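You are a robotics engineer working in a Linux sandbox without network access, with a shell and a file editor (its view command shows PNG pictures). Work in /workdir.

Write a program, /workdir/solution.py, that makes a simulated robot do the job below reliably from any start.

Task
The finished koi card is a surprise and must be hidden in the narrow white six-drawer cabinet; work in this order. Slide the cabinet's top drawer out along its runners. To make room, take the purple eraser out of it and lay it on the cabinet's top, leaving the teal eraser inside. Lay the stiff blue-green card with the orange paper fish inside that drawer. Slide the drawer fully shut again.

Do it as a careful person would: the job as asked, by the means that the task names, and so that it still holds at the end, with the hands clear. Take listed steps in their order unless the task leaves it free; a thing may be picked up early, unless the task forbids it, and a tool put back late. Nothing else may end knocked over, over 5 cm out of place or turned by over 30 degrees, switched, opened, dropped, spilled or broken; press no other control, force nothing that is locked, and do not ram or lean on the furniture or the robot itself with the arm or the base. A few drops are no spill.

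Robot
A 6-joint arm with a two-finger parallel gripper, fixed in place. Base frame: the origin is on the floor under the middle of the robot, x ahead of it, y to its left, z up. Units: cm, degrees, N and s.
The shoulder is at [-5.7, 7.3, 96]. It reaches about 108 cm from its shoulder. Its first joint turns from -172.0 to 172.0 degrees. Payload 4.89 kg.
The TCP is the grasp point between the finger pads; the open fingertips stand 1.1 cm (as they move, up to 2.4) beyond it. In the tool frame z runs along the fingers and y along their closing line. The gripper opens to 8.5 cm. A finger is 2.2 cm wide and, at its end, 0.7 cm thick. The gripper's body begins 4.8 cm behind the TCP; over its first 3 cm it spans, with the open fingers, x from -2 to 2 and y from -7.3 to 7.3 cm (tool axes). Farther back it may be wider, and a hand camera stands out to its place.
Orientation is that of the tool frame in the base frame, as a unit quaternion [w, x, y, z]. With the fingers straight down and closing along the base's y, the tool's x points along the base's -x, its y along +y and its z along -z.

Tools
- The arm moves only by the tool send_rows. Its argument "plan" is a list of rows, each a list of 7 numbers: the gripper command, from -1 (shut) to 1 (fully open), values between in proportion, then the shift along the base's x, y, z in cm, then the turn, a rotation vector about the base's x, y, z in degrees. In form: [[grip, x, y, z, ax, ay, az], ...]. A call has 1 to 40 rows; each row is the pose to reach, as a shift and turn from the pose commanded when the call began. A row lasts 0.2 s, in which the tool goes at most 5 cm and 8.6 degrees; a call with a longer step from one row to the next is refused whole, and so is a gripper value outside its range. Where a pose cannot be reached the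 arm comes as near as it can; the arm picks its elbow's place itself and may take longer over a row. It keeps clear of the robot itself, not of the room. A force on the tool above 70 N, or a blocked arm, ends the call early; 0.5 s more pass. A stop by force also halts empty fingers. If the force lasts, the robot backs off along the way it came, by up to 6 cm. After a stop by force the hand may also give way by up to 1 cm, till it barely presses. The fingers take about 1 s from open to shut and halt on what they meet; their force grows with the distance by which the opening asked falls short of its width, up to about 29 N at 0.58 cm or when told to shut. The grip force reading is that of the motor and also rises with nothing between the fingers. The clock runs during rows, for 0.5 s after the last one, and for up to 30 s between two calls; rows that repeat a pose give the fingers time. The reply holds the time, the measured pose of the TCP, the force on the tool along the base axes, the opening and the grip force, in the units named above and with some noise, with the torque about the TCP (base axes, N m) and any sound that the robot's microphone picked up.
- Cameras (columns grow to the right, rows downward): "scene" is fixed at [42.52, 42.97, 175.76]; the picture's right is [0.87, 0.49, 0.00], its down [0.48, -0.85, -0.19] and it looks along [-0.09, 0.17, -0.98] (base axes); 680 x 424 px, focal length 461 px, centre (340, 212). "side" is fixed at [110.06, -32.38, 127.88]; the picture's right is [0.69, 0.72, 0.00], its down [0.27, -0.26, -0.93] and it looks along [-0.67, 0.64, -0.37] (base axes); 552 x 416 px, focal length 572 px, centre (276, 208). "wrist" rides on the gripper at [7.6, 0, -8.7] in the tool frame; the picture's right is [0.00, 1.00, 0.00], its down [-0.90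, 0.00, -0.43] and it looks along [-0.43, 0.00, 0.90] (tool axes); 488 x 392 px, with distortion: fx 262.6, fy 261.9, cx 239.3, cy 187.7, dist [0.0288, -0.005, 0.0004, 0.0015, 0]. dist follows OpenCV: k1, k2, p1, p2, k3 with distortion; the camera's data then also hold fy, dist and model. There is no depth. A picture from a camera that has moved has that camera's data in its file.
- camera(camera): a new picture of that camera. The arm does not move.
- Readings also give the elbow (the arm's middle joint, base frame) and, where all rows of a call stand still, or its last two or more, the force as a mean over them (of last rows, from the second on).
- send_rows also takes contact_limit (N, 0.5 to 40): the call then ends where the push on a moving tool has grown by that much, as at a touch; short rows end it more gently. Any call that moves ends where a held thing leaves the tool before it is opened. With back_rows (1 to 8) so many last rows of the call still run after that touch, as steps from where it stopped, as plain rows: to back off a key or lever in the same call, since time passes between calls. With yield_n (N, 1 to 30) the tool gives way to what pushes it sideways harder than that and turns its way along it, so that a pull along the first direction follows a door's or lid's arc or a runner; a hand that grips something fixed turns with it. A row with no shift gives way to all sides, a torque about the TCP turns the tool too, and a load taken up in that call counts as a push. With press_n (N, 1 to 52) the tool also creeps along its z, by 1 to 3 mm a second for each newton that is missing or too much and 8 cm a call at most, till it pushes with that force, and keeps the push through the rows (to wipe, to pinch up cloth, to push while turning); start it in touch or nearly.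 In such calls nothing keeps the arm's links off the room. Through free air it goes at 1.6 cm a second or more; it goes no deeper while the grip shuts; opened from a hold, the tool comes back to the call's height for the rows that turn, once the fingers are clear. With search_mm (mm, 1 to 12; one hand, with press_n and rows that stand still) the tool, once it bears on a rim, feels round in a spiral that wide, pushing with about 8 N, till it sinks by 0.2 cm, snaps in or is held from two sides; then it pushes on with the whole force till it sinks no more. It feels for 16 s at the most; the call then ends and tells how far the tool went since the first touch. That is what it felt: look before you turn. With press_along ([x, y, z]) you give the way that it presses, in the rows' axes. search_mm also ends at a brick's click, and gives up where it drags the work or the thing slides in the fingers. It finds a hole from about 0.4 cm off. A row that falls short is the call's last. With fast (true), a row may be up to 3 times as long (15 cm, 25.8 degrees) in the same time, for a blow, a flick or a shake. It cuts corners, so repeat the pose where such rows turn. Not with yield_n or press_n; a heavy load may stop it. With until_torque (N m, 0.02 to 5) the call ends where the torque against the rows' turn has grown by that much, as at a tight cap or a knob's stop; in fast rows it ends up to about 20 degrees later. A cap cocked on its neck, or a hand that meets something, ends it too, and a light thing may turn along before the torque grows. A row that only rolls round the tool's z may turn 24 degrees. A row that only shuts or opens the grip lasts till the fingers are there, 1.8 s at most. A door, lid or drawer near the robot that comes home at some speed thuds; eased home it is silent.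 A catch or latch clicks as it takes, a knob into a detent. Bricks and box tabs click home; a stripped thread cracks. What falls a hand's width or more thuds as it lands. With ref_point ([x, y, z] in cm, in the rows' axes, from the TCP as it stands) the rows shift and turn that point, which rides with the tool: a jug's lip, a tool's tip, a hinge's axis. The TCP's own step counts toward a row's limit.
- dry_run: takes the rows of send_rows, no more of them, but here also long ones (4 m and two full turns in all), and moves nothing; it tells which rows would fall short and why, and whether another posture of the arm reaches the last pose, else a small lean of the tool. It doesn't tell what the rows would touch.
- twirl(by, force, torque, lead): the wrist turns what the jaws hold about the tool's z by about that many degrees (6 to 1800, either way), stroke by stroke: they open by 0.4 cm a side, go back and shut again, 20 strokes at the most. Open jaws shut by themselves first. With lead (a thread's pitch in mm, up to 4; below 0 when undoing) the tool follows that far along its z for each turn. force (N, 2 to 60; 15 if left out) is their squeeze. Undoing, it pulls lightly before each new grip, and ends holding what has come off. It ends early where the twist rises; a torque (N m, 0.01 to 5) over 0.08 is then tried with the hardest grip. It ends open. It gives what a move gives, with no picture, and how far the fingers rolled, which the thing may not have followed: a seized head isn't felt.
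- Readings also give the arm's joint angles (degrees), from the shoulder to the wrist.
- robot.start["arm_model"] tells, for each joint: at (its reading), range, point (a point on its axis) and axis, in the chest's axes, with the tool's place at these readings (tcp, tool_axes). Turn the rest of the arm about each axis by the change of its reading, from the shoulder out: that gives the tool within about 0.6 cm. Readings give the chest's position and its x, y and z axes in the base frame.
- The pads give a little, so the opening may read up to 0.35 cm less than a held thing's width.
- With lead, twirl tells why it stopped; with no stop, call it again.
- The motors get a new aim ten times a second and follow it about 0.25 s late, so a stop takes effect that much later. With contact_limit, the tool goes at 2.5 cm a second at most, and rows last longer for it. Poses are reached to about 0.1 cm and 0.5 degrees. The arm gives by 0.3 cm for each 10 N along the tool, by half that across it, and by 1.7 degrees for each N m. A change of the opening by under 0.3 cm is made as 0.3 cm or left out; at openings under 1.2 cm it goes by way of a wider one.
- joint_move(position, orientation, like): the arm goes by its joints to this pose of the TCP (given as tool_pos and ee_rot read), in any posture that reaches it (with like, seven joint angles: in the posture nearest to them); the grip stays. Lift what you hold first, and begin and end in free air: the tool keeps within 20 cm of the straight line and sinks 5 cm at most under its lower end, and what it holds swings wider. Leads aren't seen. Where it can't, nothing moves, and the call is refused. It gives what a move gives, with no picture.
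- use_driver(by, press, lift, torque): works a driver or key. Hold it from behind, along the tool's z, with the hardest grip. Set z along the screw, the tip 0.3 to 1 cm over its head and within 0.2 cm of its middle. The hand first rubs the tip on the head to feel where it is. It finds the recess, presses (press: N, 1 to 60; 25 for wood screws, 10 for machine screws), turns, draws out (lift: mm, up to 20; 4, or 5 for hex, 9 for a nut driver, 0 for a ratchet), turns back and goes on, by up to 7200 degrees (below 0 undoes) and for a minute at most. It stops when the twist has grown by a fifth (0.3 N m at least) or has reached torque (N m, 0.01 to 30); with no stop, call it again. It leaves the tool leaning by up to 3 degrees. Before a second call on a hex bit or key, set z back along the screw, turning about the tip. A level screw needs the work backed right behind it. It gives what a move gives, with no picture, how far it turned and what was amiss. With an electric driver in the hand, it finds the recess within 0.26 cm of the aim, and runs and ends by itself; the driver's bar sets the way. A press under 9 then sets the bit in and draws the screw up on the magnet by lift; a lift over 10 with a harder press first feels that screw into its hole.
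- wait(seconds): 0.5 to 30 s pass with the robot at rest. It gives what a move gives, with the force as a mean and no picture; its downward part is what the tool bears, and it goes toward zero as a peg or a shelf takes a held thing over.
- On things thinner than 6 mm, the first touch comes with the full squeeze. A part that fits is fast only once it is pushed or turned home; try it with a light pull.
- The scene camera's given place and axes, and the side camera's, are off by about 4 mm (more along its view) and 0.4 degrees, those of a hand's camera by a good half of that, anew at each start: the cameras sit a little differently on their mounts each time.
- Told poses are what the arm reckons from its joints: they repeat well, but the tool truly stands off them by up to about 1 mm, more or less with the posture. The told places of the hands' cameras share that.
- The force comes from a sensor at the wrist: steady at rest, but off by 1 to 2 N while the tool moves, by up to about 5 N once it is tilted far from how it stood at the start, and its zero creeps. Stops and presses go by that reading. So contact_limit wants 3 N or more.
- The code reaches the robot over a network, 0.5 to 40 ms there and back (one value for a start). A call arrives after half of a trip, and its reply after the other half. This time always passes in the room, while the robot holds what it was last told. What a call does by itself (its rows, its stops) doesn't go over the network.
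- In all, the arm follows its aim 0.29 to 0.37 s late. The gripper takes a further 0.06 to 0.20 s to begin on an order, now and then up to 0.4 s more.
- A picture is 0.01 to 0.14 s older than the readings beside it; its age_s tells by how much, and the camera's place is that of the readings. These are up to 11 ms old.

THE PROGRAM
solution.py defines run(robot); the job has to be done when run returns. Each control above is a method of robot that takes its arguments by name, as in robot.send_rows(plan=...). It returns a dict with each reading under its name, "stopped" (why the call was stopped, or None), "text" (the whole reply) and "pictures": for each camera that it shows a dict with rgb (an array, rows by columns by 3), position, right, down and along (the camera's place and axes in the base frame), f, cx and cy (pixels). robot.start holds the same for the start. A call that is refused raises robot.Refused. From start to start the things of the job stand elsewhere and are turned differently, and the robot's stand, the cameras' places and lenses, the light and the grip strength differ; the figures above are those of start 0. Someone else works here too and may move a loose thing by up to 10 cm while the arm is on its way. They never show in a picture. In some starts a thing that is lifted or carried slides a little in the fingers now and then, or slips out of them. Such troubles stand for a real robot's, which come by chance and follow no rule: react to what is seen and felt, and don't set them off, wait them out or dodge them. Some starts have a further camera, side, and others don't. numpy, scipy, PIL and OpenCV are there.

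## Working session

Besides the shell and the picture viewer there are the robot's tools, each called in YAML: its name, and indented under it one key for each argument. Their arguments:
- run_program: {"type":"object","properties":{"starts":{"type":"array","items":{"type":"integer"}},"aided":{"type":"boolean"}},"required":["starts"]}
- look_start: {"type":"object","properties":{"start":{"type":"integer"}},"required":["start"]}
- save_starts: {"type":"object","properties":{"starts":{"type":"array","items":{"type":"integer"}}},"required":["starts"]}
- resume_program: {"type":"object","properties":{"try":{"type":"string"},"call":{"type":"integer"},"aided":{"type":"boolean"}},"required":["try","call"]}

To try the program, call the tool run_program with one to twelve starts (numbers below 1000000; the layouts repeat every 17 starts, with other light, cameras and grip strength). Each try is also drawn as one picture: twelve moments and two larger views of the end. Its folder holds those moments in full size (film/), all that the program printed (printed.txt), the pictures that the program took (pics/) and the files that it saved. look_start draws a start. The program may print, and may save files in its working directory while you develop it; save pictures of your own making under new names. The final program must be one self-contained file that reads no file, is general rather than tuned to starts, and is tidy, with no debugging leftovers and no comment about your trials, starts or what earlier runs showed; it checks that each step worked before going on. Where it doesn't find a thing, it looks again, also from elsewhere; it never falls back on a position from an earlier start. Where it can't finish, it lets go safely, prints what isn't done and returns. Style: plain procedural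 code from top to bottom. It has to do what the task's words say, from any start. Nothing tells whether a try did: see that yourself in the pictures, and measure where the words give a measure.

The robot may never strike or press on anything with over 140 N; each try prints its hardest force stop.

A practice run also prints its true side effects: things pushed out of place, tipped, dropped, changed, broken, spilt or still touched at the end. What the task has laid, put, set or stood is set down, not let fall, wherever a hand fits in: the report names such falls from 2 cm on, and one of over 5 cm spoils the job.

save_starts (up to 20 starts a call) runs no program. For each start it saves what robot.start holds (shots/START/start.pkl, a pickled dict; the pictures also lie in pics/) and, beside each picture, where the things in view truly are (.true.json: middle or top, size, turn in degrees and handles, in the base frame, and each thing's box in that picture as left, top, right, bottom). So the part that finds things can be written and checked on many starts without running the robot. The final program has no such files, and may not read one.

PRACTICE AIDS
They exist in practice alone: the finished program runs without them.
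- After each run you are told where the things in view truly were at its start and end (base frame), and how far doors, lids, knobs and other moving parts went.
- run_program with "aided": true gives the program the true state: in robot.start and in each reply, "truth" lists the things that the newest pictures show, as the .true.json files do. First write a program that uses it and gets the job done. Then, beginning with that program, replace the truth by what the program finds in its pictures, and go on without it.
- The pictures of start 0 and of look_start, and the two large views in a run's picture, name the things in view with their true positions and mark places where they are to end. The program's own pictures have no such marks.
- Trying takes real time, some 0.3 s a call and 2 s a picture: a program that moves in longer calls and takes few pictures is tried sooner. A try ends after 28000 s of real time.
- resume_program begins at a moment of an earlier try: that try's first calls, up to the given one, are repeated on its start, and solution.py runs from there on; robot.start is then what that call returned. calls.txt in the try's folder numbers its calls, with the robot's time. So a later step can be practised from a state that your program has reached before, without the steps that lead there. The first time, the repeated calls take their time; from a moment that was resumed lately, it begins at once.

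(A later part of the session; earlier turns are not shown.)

run_program:
  starts: [52000,52001,52002,52003,52004,52005,52006,52007,52008,52009,52010,52011]
  aided: false

```text
start 52000: the program ran to its end; ended at 258 s after 91 calls; force stops 0; side effects: none; picture: runs/036_start52000/film.png
truly, at the start (base frame, cm): top paper cabinet drawer middle [37.0, 82.9, 62.6], slid to 0.0 (shut 0.0, open 36.5); paper cabinet top top [37.0, 92.1, 72.0], turned 0.0 degrees; koi slider card middle [40.8, 81.5, 72.2], turned 67.0 degrees; paper koi middle [38.9, 77.9, 72.5], slid to 0.0 (shut 0.0, open 8.6)
truly, at the end (base frame, cm): top paper cabinet drawer middle [37.0, 82.9, 62.6], slid to 0.0 (shut 0.0, open 36.5); eraser middle [29.9, 85.6, 72.6], turned 165.0 degrees; paper cabinet top top [37.0, 92.1, 72.0], turned 0.0 degrees; koi slider card middle [44.6, 82.7, 60.1], turned -90.0 degrees; plywood square middle [69.0, 85.0, 78.2], turned 3.0 degrees; tape roll middle [37.0, 103.0, 74.3], turned 0.0 degrees; stamp platform lid middle [77.5, 68.4, 89.4], turned to 105.0 degrees (shut -1.0, open 105.0); tape roll middle [43.4, 103.0, 74.3], turned 0.0 degrees; tape roll middle [30.6, 103.0, 74.3], turned 0.0 degrees; marker cap middle [67.6, 98.3, 91.2], turned 0.0 degrees; tape stand middle [37.0, 103.0, 74.7], turned 0.0 degrees; tape roll middle [49.8, 103.0, 74.3], turned 0.0 degrees; marker cap middle [65.2, 102.5, 91.2], turned 0.0 degrees; tape roll middle [24.2, 103.0, 74.3], turned 0.0 degrees; paper koi middle [44.9, 86.8, 60.4], slid to 0.02 (shut 0.0, open 8.6); marker middle [67.6, 98.3, 85.8], turned 0.0 degrees
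truly, parts that move: top paper cabinet drawer slides from 0 (shut) to 365 (open) mm: 0 at the start, 0 to 362.1 on the way, 0 at the end; paper koi slides from 0 (shut) to 86 (open) mm: 0 at the start, 0 to 0.2 on the way, 0.2 at the end; stamp platform lid turns from -1 (shut) to 105 (open) degrees: 105 at the start, 105 to 105 on the way, 105 at the end; second paper cabinet drawer slides from 0 (shut) to 365 (open) mm: 0 at the start, 0 to 0 on the way, 0 at the end; third paper cabinet drawer slides from 0 (shut) to 365 (open) mm: 0 at the start, 0 to 0 on the way, 0 at the end; fourth paper cabinet drawer slides from 0 (shut) to 365 (open) mm: 0 at the start, 0 to 0 on the way, 0 at the end
Done: the purple eraser lies on the cabinet and the card is shut in the top drawer.

start 52001: the program ran to its end; ended at 257 s after 91 calls; force stops 0; side effects: none; picture: runs/036_start52001/film.png
truly, at the start (base frame, cm): top paper cabinet drawer middle [32.0, 87.9, 62.6], slid to 0.0 (shut 0.0, open 36.5); paper cabinet top top [32.0, 97.1, 72.0], turned 0.0 degrees; koi slider card middle [32.4, 89.0, 72.2], turned 10.0 degrees
truly, at the end (base frame, cm): top paper cabinet drawer middle [32.0, 87.9, 62.6], slid to 0.0 (shut 0.0, open 36.5); eraser middle [21.2, 80.1, 72.6], turned -48.0 degrees; paper cabinet top top [32.0, 97.1, 72.0], turned 0.0 degrees; koi slider card middle [38.4, 87.6, 60.1], turned -89.0 degrees; plywood square middle [64.0, 90.0, 78.2], turned 3.0 degrees; tape roll middle [32.0, 108.0, 74.3], turned 0.0 degrees; stamp platform lid middle [72.5, 73.4, 89.4], turned to 105.0 degrees (shut -1.0, open 105.0); tape roll middle [38.4, 108.0, 74.3], turned 0.0 degrees; tape roll middle [25.6, 108.0, 74.3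], turned 0.0 degrees; marker cap middle [62.6, 103.3, 91.2], turned 0.0 degrees; tape stand middle [32.0, 108.0, 74.7], turned 0.0 degrees; paper koi middle [38.7, 91.7, 60.4], slid to 0.01 (shut 0.0, open 8.6); tape roll middle [44.8, 108.0, 74.3], turned 0.0 degrees; tape roll middle [19.2, 108.0, 74.3], turned 0.0 degrees; marker cap middle [60.2, 107.5, 91.2], turned 0.0 degrees; marker middle [62.6, 103.3, 85.8], turned 0.0 degrees
truly, parts that move: top paper cabinet drawer slides from 0 (shut) to 365 (open) mm: 0 at the start, 0 to 363.1 on the way, 0 at the end; paper koi slides from 0 (shut) to 86 (open) mm: 0 at the start, 0 to 0.1 on the way, 0.1 at the end; stamp platform lid turns from -1 (shut) to 105 (open) degrees: 105 at the start, 105 to 105 on the way, 105 at the end; second paper cabinet drawer slides from 0 (shut) to 365 (open) mm: 0 at the start, 0 to 0 on the way, 0 at the end; third paper cabinet drawer slides from 0 (shut) to 365 (open) mm: 0 at the start, 0 to 0 on the way, 0 at the end; fourth paper cabinet drawer slides from 0 (shut) to 365 (open) mm: 0 at the start, 0 to 0 on the way, 0 at the end
Done: the purple eraser lies on the cabinet and the card is shut in the top drawer.

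start 52002: the program ran to its end; ended at 251 s after 92 calls; force stops 0; side effects: none; picture: runs/036_start52002/film.png
truly, at the start (base frame, cm): top paper cabinet drawer middle [32.0, 77.9, 62.6], slid to 0.0 (shut 0.0, open 36.5); paper cabinet top top [32.0, 87.1, 72.0], turned 0.0 degrees; koi slider card middle [42.8, 70.7, 72.2], turned 0.0 degrees; paper koi middle [38.7, 71.0, 72.5], slid to 0.0 (shut 0.0, open 8.6)
truly, at the end (base frame, cm): top paper cabinet drawer middle [32.0, 77.9, 62.6], slid to -0.0 (shut 0.0, open 36.5); eraser middle [30.8, 82.1, 72.6], turned 143.0 degrees; paper cabinet top top [32.0, 87.1, 72.0], turned 0.0 degrees; koi slider card middle [38.9, 77.2, 60.1], turned -90.0 degrees; plywood square middle [64.0, 80.0, 78.2], turned 3.0 degrees; tape roll middle [32.0, 98.0, 74.3], turned 0.0 degrees; stamp platform lid middle [72.5, 63.4, 89.4], turned to 105.0 degrees (shut -1.0, open 105.0); tape roll middle [25.6, 98.0, 74.3], turned 0.0 degrees; tape roll middle [38.4, 98.0, 74.3], turned 0.0 degrees; marker cap middle [62.6, 93.3, 91.2], turned 0.0 degrees; tape stand middle [32.0, 98.0, 74.7], turned 0.0 degrees; paper koi middle [39.3, 81.3, 60.4], slid to 0.01 (shut 0.0, open 8.6); tape roll middle [19.2, 98.0, 74.3], turned 0.0 degrees; tape roll middle [44.8, 98.0, 74.3], turned 0.0 degrees; marker cap middle [60.2, 97.5, 91.2], turned 0.0 degrees; marker middle [62.6, 93.3, 85.8], turned 0.0 degrees
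truly, parts that move: top paper cabinet drawer slides from 0 (shut) to 365 (open) mm: 0 at the start, 0 to 365 on the way, -0 at the end; paper koi slides from 0 (shut) to 86 (open) mm: 0 at the start, 0 to 0.1 on the way, 0.1 at the end; stamp platform lid turns from -1 (shut) to 105 (open) degrees: 105 at the start, 105 to 105 on the way, 105 at the end; second paper cabinet drawer slides from 0 (shut) to 365 (open) mm: 0 at the start, 0 to 0 on the way, 0 at the end; third paper cabinet drawer slides from 0 (shut) to 365 (open) mm: 0 at the start, 0 to 0 on the way, 0 at the end; fourth paper cabinet drawer slides from 0 (shut) to 365 (open) mm: 0 at the start, 0 to 0 on the way, 0 at the end
Done: the purple eraser lies on the cabinet and the card is shut in the top drawer.

start 52003: the program ran to its end; ended at 253 s after 91 calls; force stops 0; side effects: none; picture: runs/036_start52003/film.png
truly, at the start (base frame, cm): top paper cabinet drawer middle [32.0, 87.9, 62.6], slid to 0.0 (shut 0.0, open 36.5); paper cabinet top top [32.0, 97.1, 72.0], turned 0.0 degrees; koi slider card middle [41.1, 81.3, 72.2], turned -35.0 degrees
truly, at the end (base frame, cm): top paper cabinet drawer middle [32.0, 87.9, 62.6], slid to -0.0 (shut 0.0, open 36.5); eraser middle [23.1, 86.4, 72.6], turned 37.0 degrees; paper cabinet top top [32.0, 97.1, 72.0], turned 0.0 degrees; koi slider card middle [38.2, 87.9, 60.1], turned -90.0 degrees; plywood square middle [64.0, 90.0, 78.2], turned 3.0 degrees; tape roll middle [32.0, 108.0, 74.3], turned 0.0 degrees; stamp platform lid middle [72.5, 73.4, 89.4], turned to 105.0 degrees (shut -1.0, open 105.0); tape roll middle [38.4, 108.0, 74.3], turned 0.0 degrees; tape roll middle [25.6, 108.0, 74.3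], turned 0.0 degrees; marker cap middle [62.6, 103.3, 91.2], turned 0.0 degrees; tape stand middle [32.0, 108.0, 74.7], turned 0.0 degrees; tape roll middle [44.8, 108.0, 74.3], turned 0.0 degrees; paper koi middle [38.5, 92.0, 60.4], slid to 0.01 (shut 0.0, open 8.6); marker cap middle [60.2, 107.5, 91.2], turned 0.0 degrees; tape roll middle [19.2, 108.0, 74.3], turned 0.0 degrees; marker middle [62.6, 103.3, 85.8], turned 0.0 degrees
truly, parts that move: top paper cabinet drawer slides from 0 (shut) to 365 (open) mm: 0 at the start, 0 to 361.5 on the way, -0 at the end; paper koi slides from 0 (shut) to 86 (open) mm: 0 at the start, 0 to 0.1 on the way, 0.1 at the end; stamp platform lid turns from -1 (shut) to 105 (open) degrees: 105 at the start, 105 to 105 on the way, 105 at the end; second paper cabinet drawer slides from 0 (shut) to 365 (open) mm: 0 at the start, 0 to 0 on the way, 0 at the end; third paper cabinet drawer slides from 0 (shut) to 365 (open) mm: 0 at the start, 0 to 0 on the way, 0 at the end; fourth paper cabinet drawer slides from 0 (shut) to 365 (open) mm: 0 at the start, 0 to 0 on the way, 0 at the end
Done: the purple eraser lies on the cabinet and the card is shut in the top drawer.

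start 52004: the program ran to its end; ended at 264 s after 92 calls; force stops 0; side effects: none; picture: runs/036_start52004/film.png
truly, at the start (base frame, cm): top paper cabinet drawer middle [32.0, 82.9, 62.6], slid to 0.0 (shut 0.0, open 36.5); paper cabinet top top [32.0, 92.1, 72.0], turned 0.0 degrees; koi slider card middle [28.0, 84.7, 72.2], turned -124.0 degrees
truly, at the end (base frame, cm): top paper cabinet drawer middle [32.0, 82.9, 62.6], slid to -0.0 (shut 0.0, open 36.5); eraser middle [41.0, 81.4, 72.6], turned -15.0 degrees; paper cabinet top top [32.0, 92.1, 72.0], turned 0.0 degrees; koi slider card middle [38.4, 82.3, 60.1], turned 90.0 degrees; paper koi middle [38.1, 78.2, 60.4], slid to 0.0 (shut 0.0, open 8.6); plywood square middle [64.0, 85.0, 78.2], turned 3.0 degrees; tape roll middle [32.0, 103.0, 74.3], turned 0.0 degrees; tape roll middle [25.6, 103.0, 74.3], turned 0.0 degrees; tape roll middle [38.4, 103.0, 74.3], turned 0.0 degrees; stamp platform lid middle [72.5, 68.4, 89.4], turned to 105.0 degrees (shut -1.0, open 105.0); tape stand middle [32.0, 103.0, 74.7], turned 0.0 degrees; tape roll middle [19.2, 103.0, 74.3], turned 0.0 degrees; tape roll middle [44.8, 103.0, 74.3], turned 0.0 degrees; marker cap middle [60.2, 102.5, 91.2], turned 0.0 degrees
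truly, parts that move: top paper cabinet drawer slides from 0 (shut) to 365 (open) mm: 0 at the start, 0 to 362.9 on the way, -0 at the end; paper koi slides from 0 (shut) to 86 (open) mm: 0 at the start, 0 to 0 on the way, 0 at the end; stamp platform lid turns from -1 (shut) to 105 (open) degrees: 105 at the start, 105 to 105 on the way, 105 at the end; second paper cabinet drawer slides from 0 (shut) to 365 (open) mm: 0 at the start, 0 to 0 on the way, 0 at the end; third paper cabinet drawer slides from 0 (shut) to 365 (open) mm: 0 at the start, 0 to 0 on the way, 0 at the end; fourth paper cabinet drawer slides from 0 (shut) to 365 (open) mm: 0 at the start, 0 to 0 on the way, 0 at the end
Done: the purple eraser lies on the cabinet and the card is shut in the top drawer.

start 52005: the program ran to its end; ended at 267 s after 92 calls; force stops 0; side effects: none; picture: runs/036_start52005/film.png
truly, at the start (base frame, cm): top paper cabinet drawer middle [37.0, 82.9, 62.6], slid to 0.0 (shut 0.0, open 36.5); paper cabinet top top [37.0, 92.1, 72.0], turned 0.0 degrees; koi slider card middle [42.7, 75.4, 72.2], turned 96.0 degrees; paper koi middle [42.7, 71.3, 72.5], slid to 0.0 (shut 0.0, open 8.6)
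truly, at the end (base frame, cm): top paper cabinet drawer middle [37.0, 82.9, 62.6], slid to -0.0 (shut 0.0, open 36.5); eraser middle [33.8, 87.7, 72.6], turned 169.0 degrees; paper cabinet top top [37.0, 92.1, 72.0], turned 0.0 degrees; koi slider card middle [42.6, 82.4, 60.1], turned 90.0 degrees; paper koi middle [42.3, 78.3, 60.4], slid to 0.0 (shut 0.0, open 8.6); tape roll middle [37.0, 103.0, 74.3], turned 0.0 degrees; plywood square middle [69.0, 85.0, 78.2], turned 3.0 degrees; tape roll middle [30.6, 103.0, 74.3], turned 0.0 degrees; tape roll middle [43.4, 103.0, 74.3], turned 0.0 degrees; stamp platform lid middle [77.5, 68.4, 89.4], turned to 105.0 degrees (shut -1.0, open 105.0); tape stand middle [37.0, 103.0, 74.7], turned 0.0 degrees; tape roll middle [24.2, 103.0, 74.3], turned 0.0 degrees; tape roll middle [49.8, 103.0, 74.3], turned 0.0 degrees; marker middle [67.6, 98.3, 85.8], turned 0.0 degrees
truly, parts that move: top paper cabinet drawer slides from 0 (shut) to 365 (open) mm: 0 at the start, 0 to 362 on the way, -0 at the end; paper koi slides from 0 (shut) to 86 (open) mm: 0 at the start, 0 to 0 on the way, 0 at the end; stamp platform lid turns from -1 (shut) to 105 (open) degrees: 105 at the start, 105 to 105 on the way, 105 at the end; second paper cabinet drawer slides from 0 (shut) to 365 (open) mm: 0 at the start, 0 to 0 on the way, 0 at the end; third paper cabinet drawer slides from 0 (shut) to 365 (open) mm: 0 at the start, 0 to 0 on the way, 0 at the end; fourth paper cabinet drawer slides from 0 (shut) to 365 (open) mm: 0 at the start, 0 to 0 on the way, 0 at the end
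Done: the purple eraser lies on the cabinet and the card is shut in the top drawer.

start 52006: the program ran to its end; ended at 260 s after 91 calls; force stops 0; side effects: none; picture: runs/036_start52006/film.png
truly, at the start (base frame, cm): top paper cabinet drawer middle [32.0, 77.9, 62.6], slid to 0.0 (shut 0.0, open 36.5); paper cabinet top top [32.0, 87.1, 72.0], turned 0.0 degrees; koi slider card middle [27.8, 83.8, 72.2], turned -70.0 degrees
truly, at the end (base frame, cm): top paper cabinet drawer middle [32.0, 77.9, 62.6], slid to 0.0 (shut 0.0, open 36.5); eraser middle [37.0, 72.3, 72.6], turned 164.0 degrees; paper cabinet top top [32.0, 87.1, 72.0], turned 0.0 degrees; koi slider card middle [38.4, 77.2, 60.1], turned -90.0 degrees; tape roll middle [32.0, 98.0, 74.3], turned 0.0 degrees; plywood square middle [64.0, 80.0, 78.2], turned 3.0 degrees; tape roll middle [25.6, 98.0, 74.3], turned 0.0 degrees; tape roll middle [38.4, 98.0, 74.3], turned 0.0 degrees; tape stand middle [32.0, 98.0, 74.7], turned 0.0 degrees; marker cap middle [62.6, 93.3, 91.2], turned 0.0 degrees; paper koi middle [38.7, 81.3, 60.4], slid to 0.01 (shut 0.0, open 8.6); tape roll middle [19.2, 98.0, 74.3], turned 0.0 degrees; tape roll middle [44.8, 98.0, 74.3], turned 0.0 degrees; marker cap middle [60.2, 97.5, 91.2], turned 0.0 degrees; marker middle [62.6, 93.3, 85.8], turned 0.0 degrees
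truly, parts that move: top paper cabinet drawer slides from 0 (shut) to 365 (open) mm: 0 at the start, 0 to 364.4 on the way, 0 at the end; paper koi slides from 0 (shut) to 86 (open) mm: 0 at the start, 0 to 0.1 on the way, 0.1 at the end; second paper cabinet drawer slides from 0 (shut) to 365 (open) mm: 0 at the start, 0 to 0 on the way, 0 at the end; third paper cabinet drawer slides from 0 (shut) to 365 (open) mm: 0 at the start, 0 to 0 on the way, 0 at the end; fourth paper cabinet drawer slides from 0 (shut) to 365 (open) mm: 0 at the start, 0 to 0 on the way, 0 at the end
Done: the purple eraser lies on the cabinet and the card is shut in the top drawer.

start 52007: the program ran to its end; ended at 258 s after 91 calls; force stops 0; side effects: none; picture: runs/036_start52007/film.png
truly, at the start (base frame, cm): top paper cabinet drawer middle [32.0, 82.9, 62.6], slid to 0.0 (shut 0.0, open 36.5); paper cabinet top top [32.0, 92.1, 72.0], turned 0.0 degrees; koi slider card middle [21.8, 85.1, 72.2], turned 2.0 degrees; paper koi middle [17.7, 85.4, 72.5], slid to 0.0 (shut 0.0, open 8.6)
truly, at the end (base frame, cm): top paper cabinet drawer middle [32.0, 82.9, 62.6], slid to -0.0 (shut 0.0, open 36.5); eraser middle [34.9, 85.5, 72.6], turned 162.0 degrees; paper cabinet top top [32.0, 92.1, 72.0], turned 0.0 degrees; koi slider card middle [37.9, 82.4, 60.1], turned -90.0 degrees; tape roll middle [32.0, 103.0, 74.3], turned 0.0 degrees; plywood square middle [64.0, 85.0, 78.2], turned 3.0 degrees; tape roll middle [25.6, 103.0, 74.3], turned 0.0 degrees; tape roll middle [38.4, 103.0, 74.3], turned 0.0 degrees; stamp platform lid middle [72.5, 68.4, 89.4], turned to 105.0 degrees (shut -1.0, open 105.0); tape stand middle [32.0,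 103.0, 74.7], turned 0.0 degrees; paper koi middle [38.3, 86.5, 60.4], slid to 0.01 (shut 0.0, open 8.6); tape roll middle [19.2, 103.0, 74.3], turned 0.0 degrees; tape roll middle [44.8, 103.0, 74.3], turned 0.0 degrees
truly, parts that move: top paper cabinet drawer slides from 0 (shut) to 365 (open) mm: 0 at the start, 0 to 362.5 on the way, -0 at the end; paper koi slides from 0 (shut) to 86 (open) mm: 0 at the start, 0 to 0.1 on the way, 0.1 at the end; stamp platform lid turns from -1 (shut) to 105 (open) degrees: 105 at the start, 105 to 105 on the way, 105 at the end; second paper cabinet drawer slides from 0 (shut) to 365 (open) mm: 0 at the start, 0 to 0 on the way, 0 at the end; third paper cabinet drawer slides from 0 (shut) to 365 (open) mm: 0 at the start, 0 to 0 on the way, 0 at the end; fourth paper cabinet drawer slides from 0 (shut) to 365 (open) mm: 0 at the start, 0 to 0 on the way, 0 at the end; marker carousel turns from 0 (shut) to 360 (open) degrees: 0 at the start, 0 to 0 on the way, 0 at the end
Done: the purple eraser lies on the cabinet and the card is shut in the top drawer.

start 52008: the program ran to its end; ended at 236 s after 85 calls; force stops 0; side effects: none; picture: runs/036_start52008/film.png
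truly, at the start (base frame, cm): top paper cabinet drawer middle [37.0, 82.9, 62.6], slid to 0.0 (shut 0.0, open 36.5); paper cabinet top top [37.0, 92.1, 72.0], turned 0.0 degrees; koi slider card middle [34.3, 85.1, 72.2], turned -3.0 degrees
truly, at the end (base frame, cm): top paper cabinet drawer middle [37.0, 82.9, 62.6], slid to -0.0 (shut 0.0, open 36.5); eraser middle [48.2, 82.1, 72.6], turned 120.0 degrees; paper cabinet top top [37.0, 92.1, 72.0], turned 0.0 degrees; koi slider card middle [35.2, 85.6, 60.1], turned -69.0 degrees; plywood square middle [69.0, 85.0, 78.2], turned 3.0 degrees; tape roll middle [37.0, 103.0, 74.3], turned 0.0 degrees; stamp platform lid middle [77.5, 68.4, 89.4], turned to 105.0 degrees (shut -1.0, open 105.0); tape roll middle [43.4, 103.0, 74.3], turned 0.0 degrees; marker cap middle [67.6, 98.3, 91.2], turned 0.0 degrees; tape roll middle [30.6, 103.0, 74.3], turned 0.0 degrees; tape stand middle [37.0, 103.0, 74.7], turned 0.0 degrees; tape roll middle [49.8, 103.0, 74.3], turned 0.0 degrees; marker cap middle [65.2, 102.5, 91.2], turned 0.0 degrees; tape roll middle [24.2, 103.0, 74.3], turned 0.0 degrees; marker middle [67.6, 98.3, 85.8], turned 0.0 degrees; paper koi middle [34.1, 89.4, 60.4], slid to 0.15 (shut 0.0, open 8.6)
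truly, parts that move: top paper cabinet drawer slides from 0 (shut) to 365 (open) mm: 0 at the start, 0 to 361.7 on the way, -0 at the end; paper koi slides from 0 (shut) to 86 (open) mm: 0 at the start, 0 to 1.5 on the way, 1.5 at the end; stamp platform lid turns from -1 (shut) to 105 (open) degrees: 105 at the start, 105 to 105 on the way, 105 at the end; second paper cabinet drawer slides from 0 (shut) to 365 (open) mm: 0 at the start, 0 to 0 on the way, 0 at the end; third paper cabinet drawer slides from 0 (shut) to 365 (open) mm: 0 at the start, 0 to 0 on the way, 0 at the end; fourth paper cabinet drawer slides from 0 (shut) to 365 (open) mm: 0 at the start, 0 to 0 on the way, 0 at the end
Done: the purple eraser lies on the cabinet and the card is shut in the top drawer.

start 52009: the program ran to its end; ended at 299 s after 114 calls; force stops 0; side effects: none; picture: runs/036_start52009/film.png
truly, at the start (base frame, cm): top paper cabinet drawer middle [81.3, 36.0, 62.6], slid to 0.0 (shut 0.0, open 36.5); paper cabinet top top [87.8, 42.5, 72.0], turned -45.0 degrees; koi slider card middle [79.5, 29.3, 72.2], turned -107.0 degrees
truly, at the end (base frame, cm): top paper cabinet drawer middle [81.3, 36.0, 62.6], slid to -0.0 (shut 0.0, open 36.5); eraser middle [79.3, 40.6, 72.6], turned -132.0 degrees; paper cabinet top top [87.8, 42.5, 72.0], turned -45.0 degrees; koi slider card middle [85.8, 31.3, 60.1], turned -135.0 degrees; plywood square middle [105.4, 14.8, 78.2], turned -42.0 degrees; tape roll middle [95.5, 50.2, 74.3], turned -45.0 degrees; stamp platform lid middle [99.6, -2.9, 89.4], turned to 105.0 degrees (shut -1.0, open 105.0); tape roll middle [100.0, 45.7, 74.3], turned -45.0 degrees; tape roll middle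 [90.9, 54.7, 74.3], turned -45.0 degrees; marker cap middle [113.8, 25.3, 91.2], turned -45.0 degrees; tape stand middle [95.5, 50.2, 74.7], turned -45.0 degrees; tape roll middle [104.5, 41.2, 74.3], turned -45.0 degrees; marker cap middle [115.0, 29.9, 91.2], turned -45.0 degrees; paper koi middle [88.9, 33.9, 60.4], slid to 0.05 (shut 0.0, open 8.6); tape roll middle [86.4, 59.3, 74.3], turned -45.0 degrees; marker middle [113.8, 25.3, 85.8], turned -45.0 degrees
truly, parts that move: top paper cabinet drawer slides from 0 (shut) to 365 (open) mm: 0 at the start, 0 to 363.9 on the way, -0 at the end; paper koi slides from 0 (shut) to 86 (open) mm: 0 at the start, 0 to 0.5 on the way, 0.5 at the end; stamp platform lid turns from -1 (shut) to 105 (open) degrees: 105 at the start, 105 to 105 on the way, 105 at the end; second paper cabinet drawer slides from 0 (shut) to 365 (open) mm: 0 at the start, 0 to 0 on the way, 0 at the end; third paper cabinet drawer slides from 0 (shut) to 365 (open) mm: 0 at the start, 0 to 0 on the way, 0 at the end; fourth paper cabinet drawer slides from 0 (shut) to 365 (open) mm: 0 at the start, 0 to 0 on the way, 0 at the end
Done: the purple eraser lies on the cabinet and the card is shut in the top drawer.

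start 52010: the program ran to its end; ended at 266 s after 94 calls; force stops 0; side effects: none; picture: runs/036_start52010/film.png
truly, at the start (base frame, cm): top paper cabinet drawer middle [27.0, 82.9, 62.6], slid to 0.0 (shut 0.0, open 36.5); paper cabinet top top [27.0, 92.1, 72.0], turned 0.0 degrees; koi slider card middle [36.7, 77.6, 72.2], turned -117.0 degrees; paper koi middle [38.9, 81.1, 72.5], slid to 0.0 (shut 0.0, open 8.6)
truly, at the end (base frame, cm): top paper cabinet drawer middle [27.0, 82.9, 62.6], slid to 0.0 (shut 0.0, open 36.5); eraser middle [25.9, 87.6, 72.6], turned 119.0 degrees; paper cabinet top top [27.0, 92.1, 72.0], turned 0.0 degrees; koi slider card middle [33.2, 82.6, 60.1], turned 90.0 degrees; paper koi middle [32.8, 78.5, 60.4], slid to 0.0 (shut 0.0, open 8.6); plywood square middle [59.0, 85.0, 78.2], turned 3.0 degrees; tape roll middle [27.0, 103.0, 74.3], turned 0.0 degrees; tape roll middle [20.6, 103.0, 74.3], turned 0.0 degrees; tape roll middle [33.4, 103.0, 74.3], turned 0.0 degrees; stamp platform lid middle [67.5, 68.4, 89.4], turned to 105.0 degrees (shut -1.0, open 105.0); marker cap middle [57.6, 98.3, 91.2], turned 0.0 degrees; tape stand middle [27.0, 103.0, 74.7], turned 0.0 degrees; tape roll middle [14.2, 103.0, 74.3], turned 0.0 degrees; tape roll middle [39.8, 103.0, 74.3], turned 0.0 degrees; marker cap middle [55.2, 102.5, 91.2], turned 0.0 degrees; marker middle [57.6, 98.3, 85.8], turned 0.0 degrees
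truly, parts that move: top paper cabinet drawer slides from 0 (shut) to 365 (open) mm: 0 at the start, 0 to 363 on the way, 0 at the end; paper koi slides from 0 (shut) to 86 (open) mm: 0 at the start, 0 to 0 on the way, 0 at the end; stamp platform lid turns from -1 (shut) to 105 (open) degrees: 105 at the start, 105 to 105 on the way, 105 at the end; second paper cabinet drawer slides from 0 (shut) to 365 (open) mm: 0 at the start, 0 to 0 on the way, 0 at the end; third paper cabinet drawer slides from 0 (shut) to 365 (open) mm: 0 at the start, 0 to 0 on the way, 0 at the end; fourth paper cabinet drawer slides from 0 (shut) to 365 (open) mm: 0 at the start, 0 to 0 on the way, 0 at the end
Done: the purple eraser lies on the cabinet and the card is shut in the top drawer.

start 52011: the program ran to its end; ended at 254 s after 91 calls; force stops 0; side effects: none; picture: runs/036_start52011/film.png
truly, at the start (base frame, cm): top paper cabinet drawer middle [32.0, 82.9, 62.6], slid to 0.0 (shut 0.0, open 36.5); paper cabinet top top [32.0, 92.1, 72.0], turned 0.0 degrees; koi slider card middle [25.6, 78.4, 72.2], turned 167.0 degrees
truly, at the end (base frame, cm): top paper cabinet drawer middle [32.0, 82.9, 62.6], slid to 0.0 (shut 0.0, open 36.5); eraser middle [38.8, 85.6, 72.6], turned 173.0 degrees; paper cabinet top top [32.0, 92.1, 72.0], turned 0.0 degrees; koi slider card middle [37.8, 82.7, 60.1], turned 90.0 degrees; paper koi middle [37.4, 78.6, 60.4], slid to 0.0 (shut 0.0, open 8.6); plywood square middle [64.0, 85.0, 78.2], turned 3.0 degrees; tape roll middle [32.0, 103.0, 74.3], turned 0.0 degrees; stamp platform lid middle [72.5, 68.4, 89.4], turned to 105.0 degrees (shut -1.0, open 105.0); tape roll middle [38.4, 103.0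, 74.3], turned 0.0 degrees; tape roll middle [25.6, 103.0, 74.3], turned 0.0 degrees; tape stand middle [32.0, 103.0, 74.7], turned 0.0 degrees; tape roll middle [44.8, 103.0, 74.3], turned 0.0 degrees; tape roll middle [19.2, 103.0, 74.3], turned 0.0 degrees; marker cap middle [60.2, 102.5, 91.2], turned 0.0 degrees; marker middle [60.2, 102.5, 85.8], turned 0.0 degrees
truly, parts that move: top paper cabinet drawer slides from 0 (shut) to 365 (open) mm: 0 at the start, 0 to 362.1 on the way, 0 at the end; paper koi slides from 0 (shut) to 86 (open) mm: 0 at the start, 0 to 0 on the way, 0 at the end; stamp platform lid turns from -1 (shut) to 105 (open) degrees: 105 at the start, 105 to 105 on the way, 105 at the end; second paper cabinet drawer slides from 0 (shut) to 365 (open) mm: 0 at the start, 0 to 0 on the way, 0 at the end; third paper cabinet drawer slides from 0 (shut) to 365 (open) mm: 0 at the start, 0 to 0 on the way, 0 at the end; fourth paper cabinet drawer slides from 0 (shut) to 365 (open) mm: 0 at the start, 0 to 0 on the way, 0 at the end
Done: the purple eraser lies on the cabinet and the card is shut in the top drawer.
```

```bash
cd /workdir && grep -n -i "truth\|fault\|log\.txt" solution.py; md5sum solution.py runs/036_start52000/solution.py; python3 - <<'P'
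import glob,re
from PIL import Image, ImageDraw
D=sorted(glob.glob('/workdir/runs/036_*'))
sheet=Image.new('RGB',(1280,440+600))
for k,d in enumerate(D):
    L=[l.split() for l in open(d+'/calls.txt')]
    s=''.join({'send_rows':'s','camera':'C','joint_move':'J','dry_run':'d'}.get(l[-1],'?') for l in L)
    lay=[len(m) for m in re.findall(r'JJsC(s+)JJ',s)]
    picks=len(re.findall(r'Cd+s{3,4}C',s))
    print(d.split('start')[-1], 'lay',lay,'picks',picks, s if d[-2:] in ('08','09','10') else '')
    pics=sorted(glob.glob(d+'/pics/*wrist.png'))
    im=Image.open(pics[-2]).crop((120,20,370,364)).resize((160,220)); ImageDraw.Draw(im).text((3,3),d.split('start')[-1],fill='red')
    sheet.paste(im,(k%6*160,k//6*220))
sheet.paste(Image.open('/workdir/runs/036_start52009/film.png').crop((0,0,1280,600)),(0,440))
sheet.save('/workdir/dev/last_drawers2.png')
P
```

```text
920:        room = max((gaps(sphere, boxes)[0] for boxes in routes), default=2.0)
af57b8c3e964a6b2c3812f2c3b12d8b3  solution.py
af57b8c3e964a6b2c3812f2c3b12d8b3  runs/036_start52000/solution.py
52000 lay [13] picks 1 
52001 lay [13] picks 1 
52002 lay [13] picks 1 
52003 lay [13] picks 1 
52004 lay [13] picks 1 
52005 lay [13] picks 1 
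52006 lay [13] picks 1 
52007 lay [13] picks 1 
52008 lay [7] picks 1 CsCdssssssssssssCsCdsssCssssssssCsCsssCsssCsCsssCsssCsCsJJsCsssssssJJsCsCsssssssssssC
52009 lay [13] picks 1 CsCdssssssssssssCsCdddddssssCsCssssssssssssssCsCsssCsssCsCsssCsssCsCsssCsssCsCsJJsCsssssssssssssJJsCsCsssssssssssC
52010 lay [13] picks 1 CsCddssssssssssssCsCdssssCsssssssssCsCsssCsssCsCsssCsssCsCsJJsCsssssssssssssJJsCsCsssssssssssC
52011 lay [13] picks 1 
```

View /workdir/dev/last_drawers2.png

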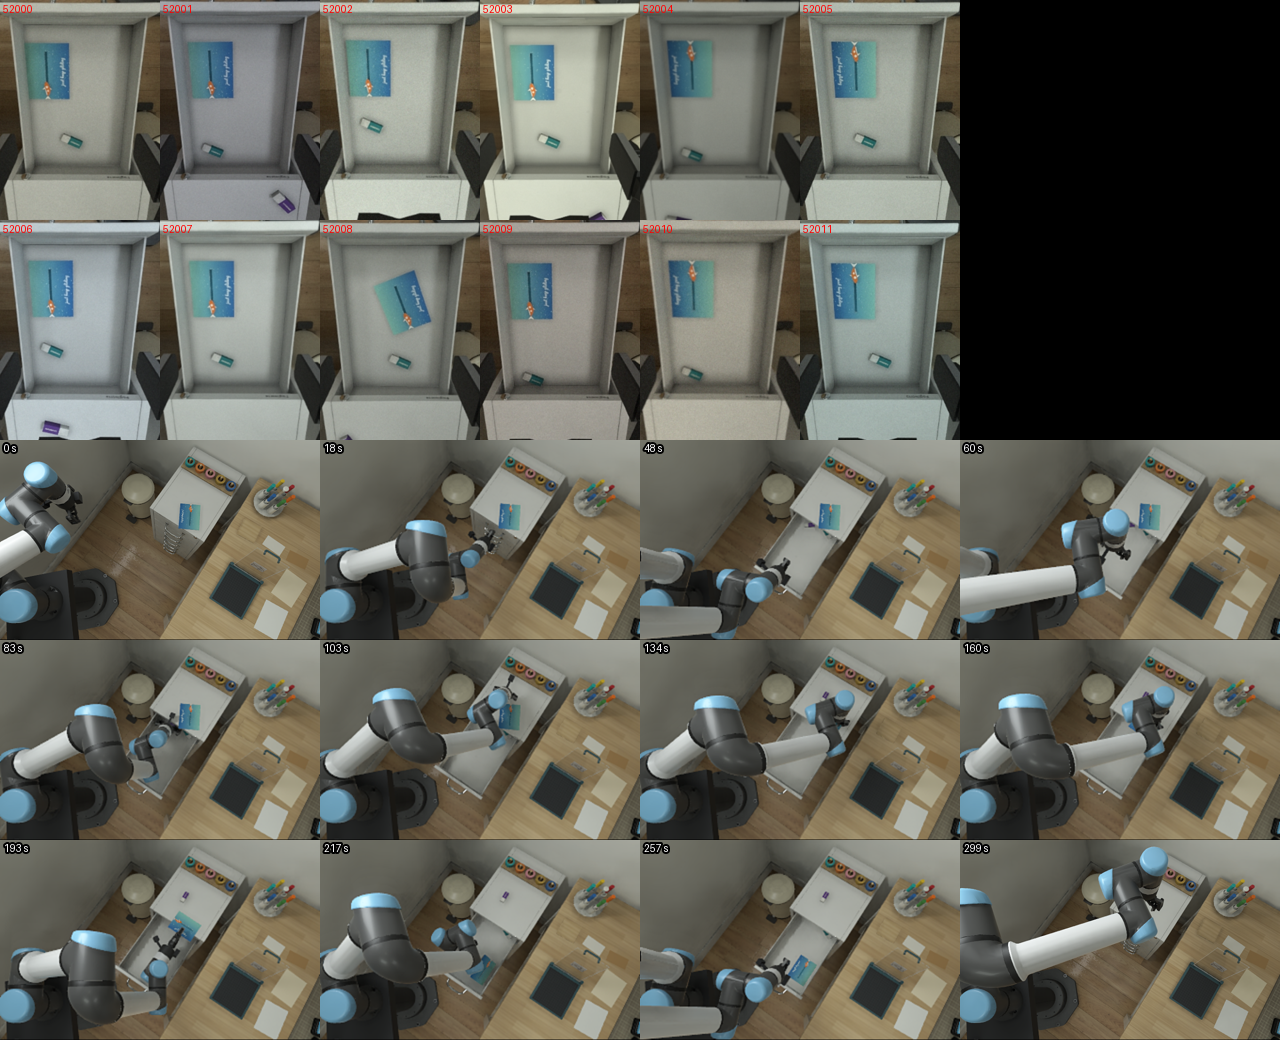

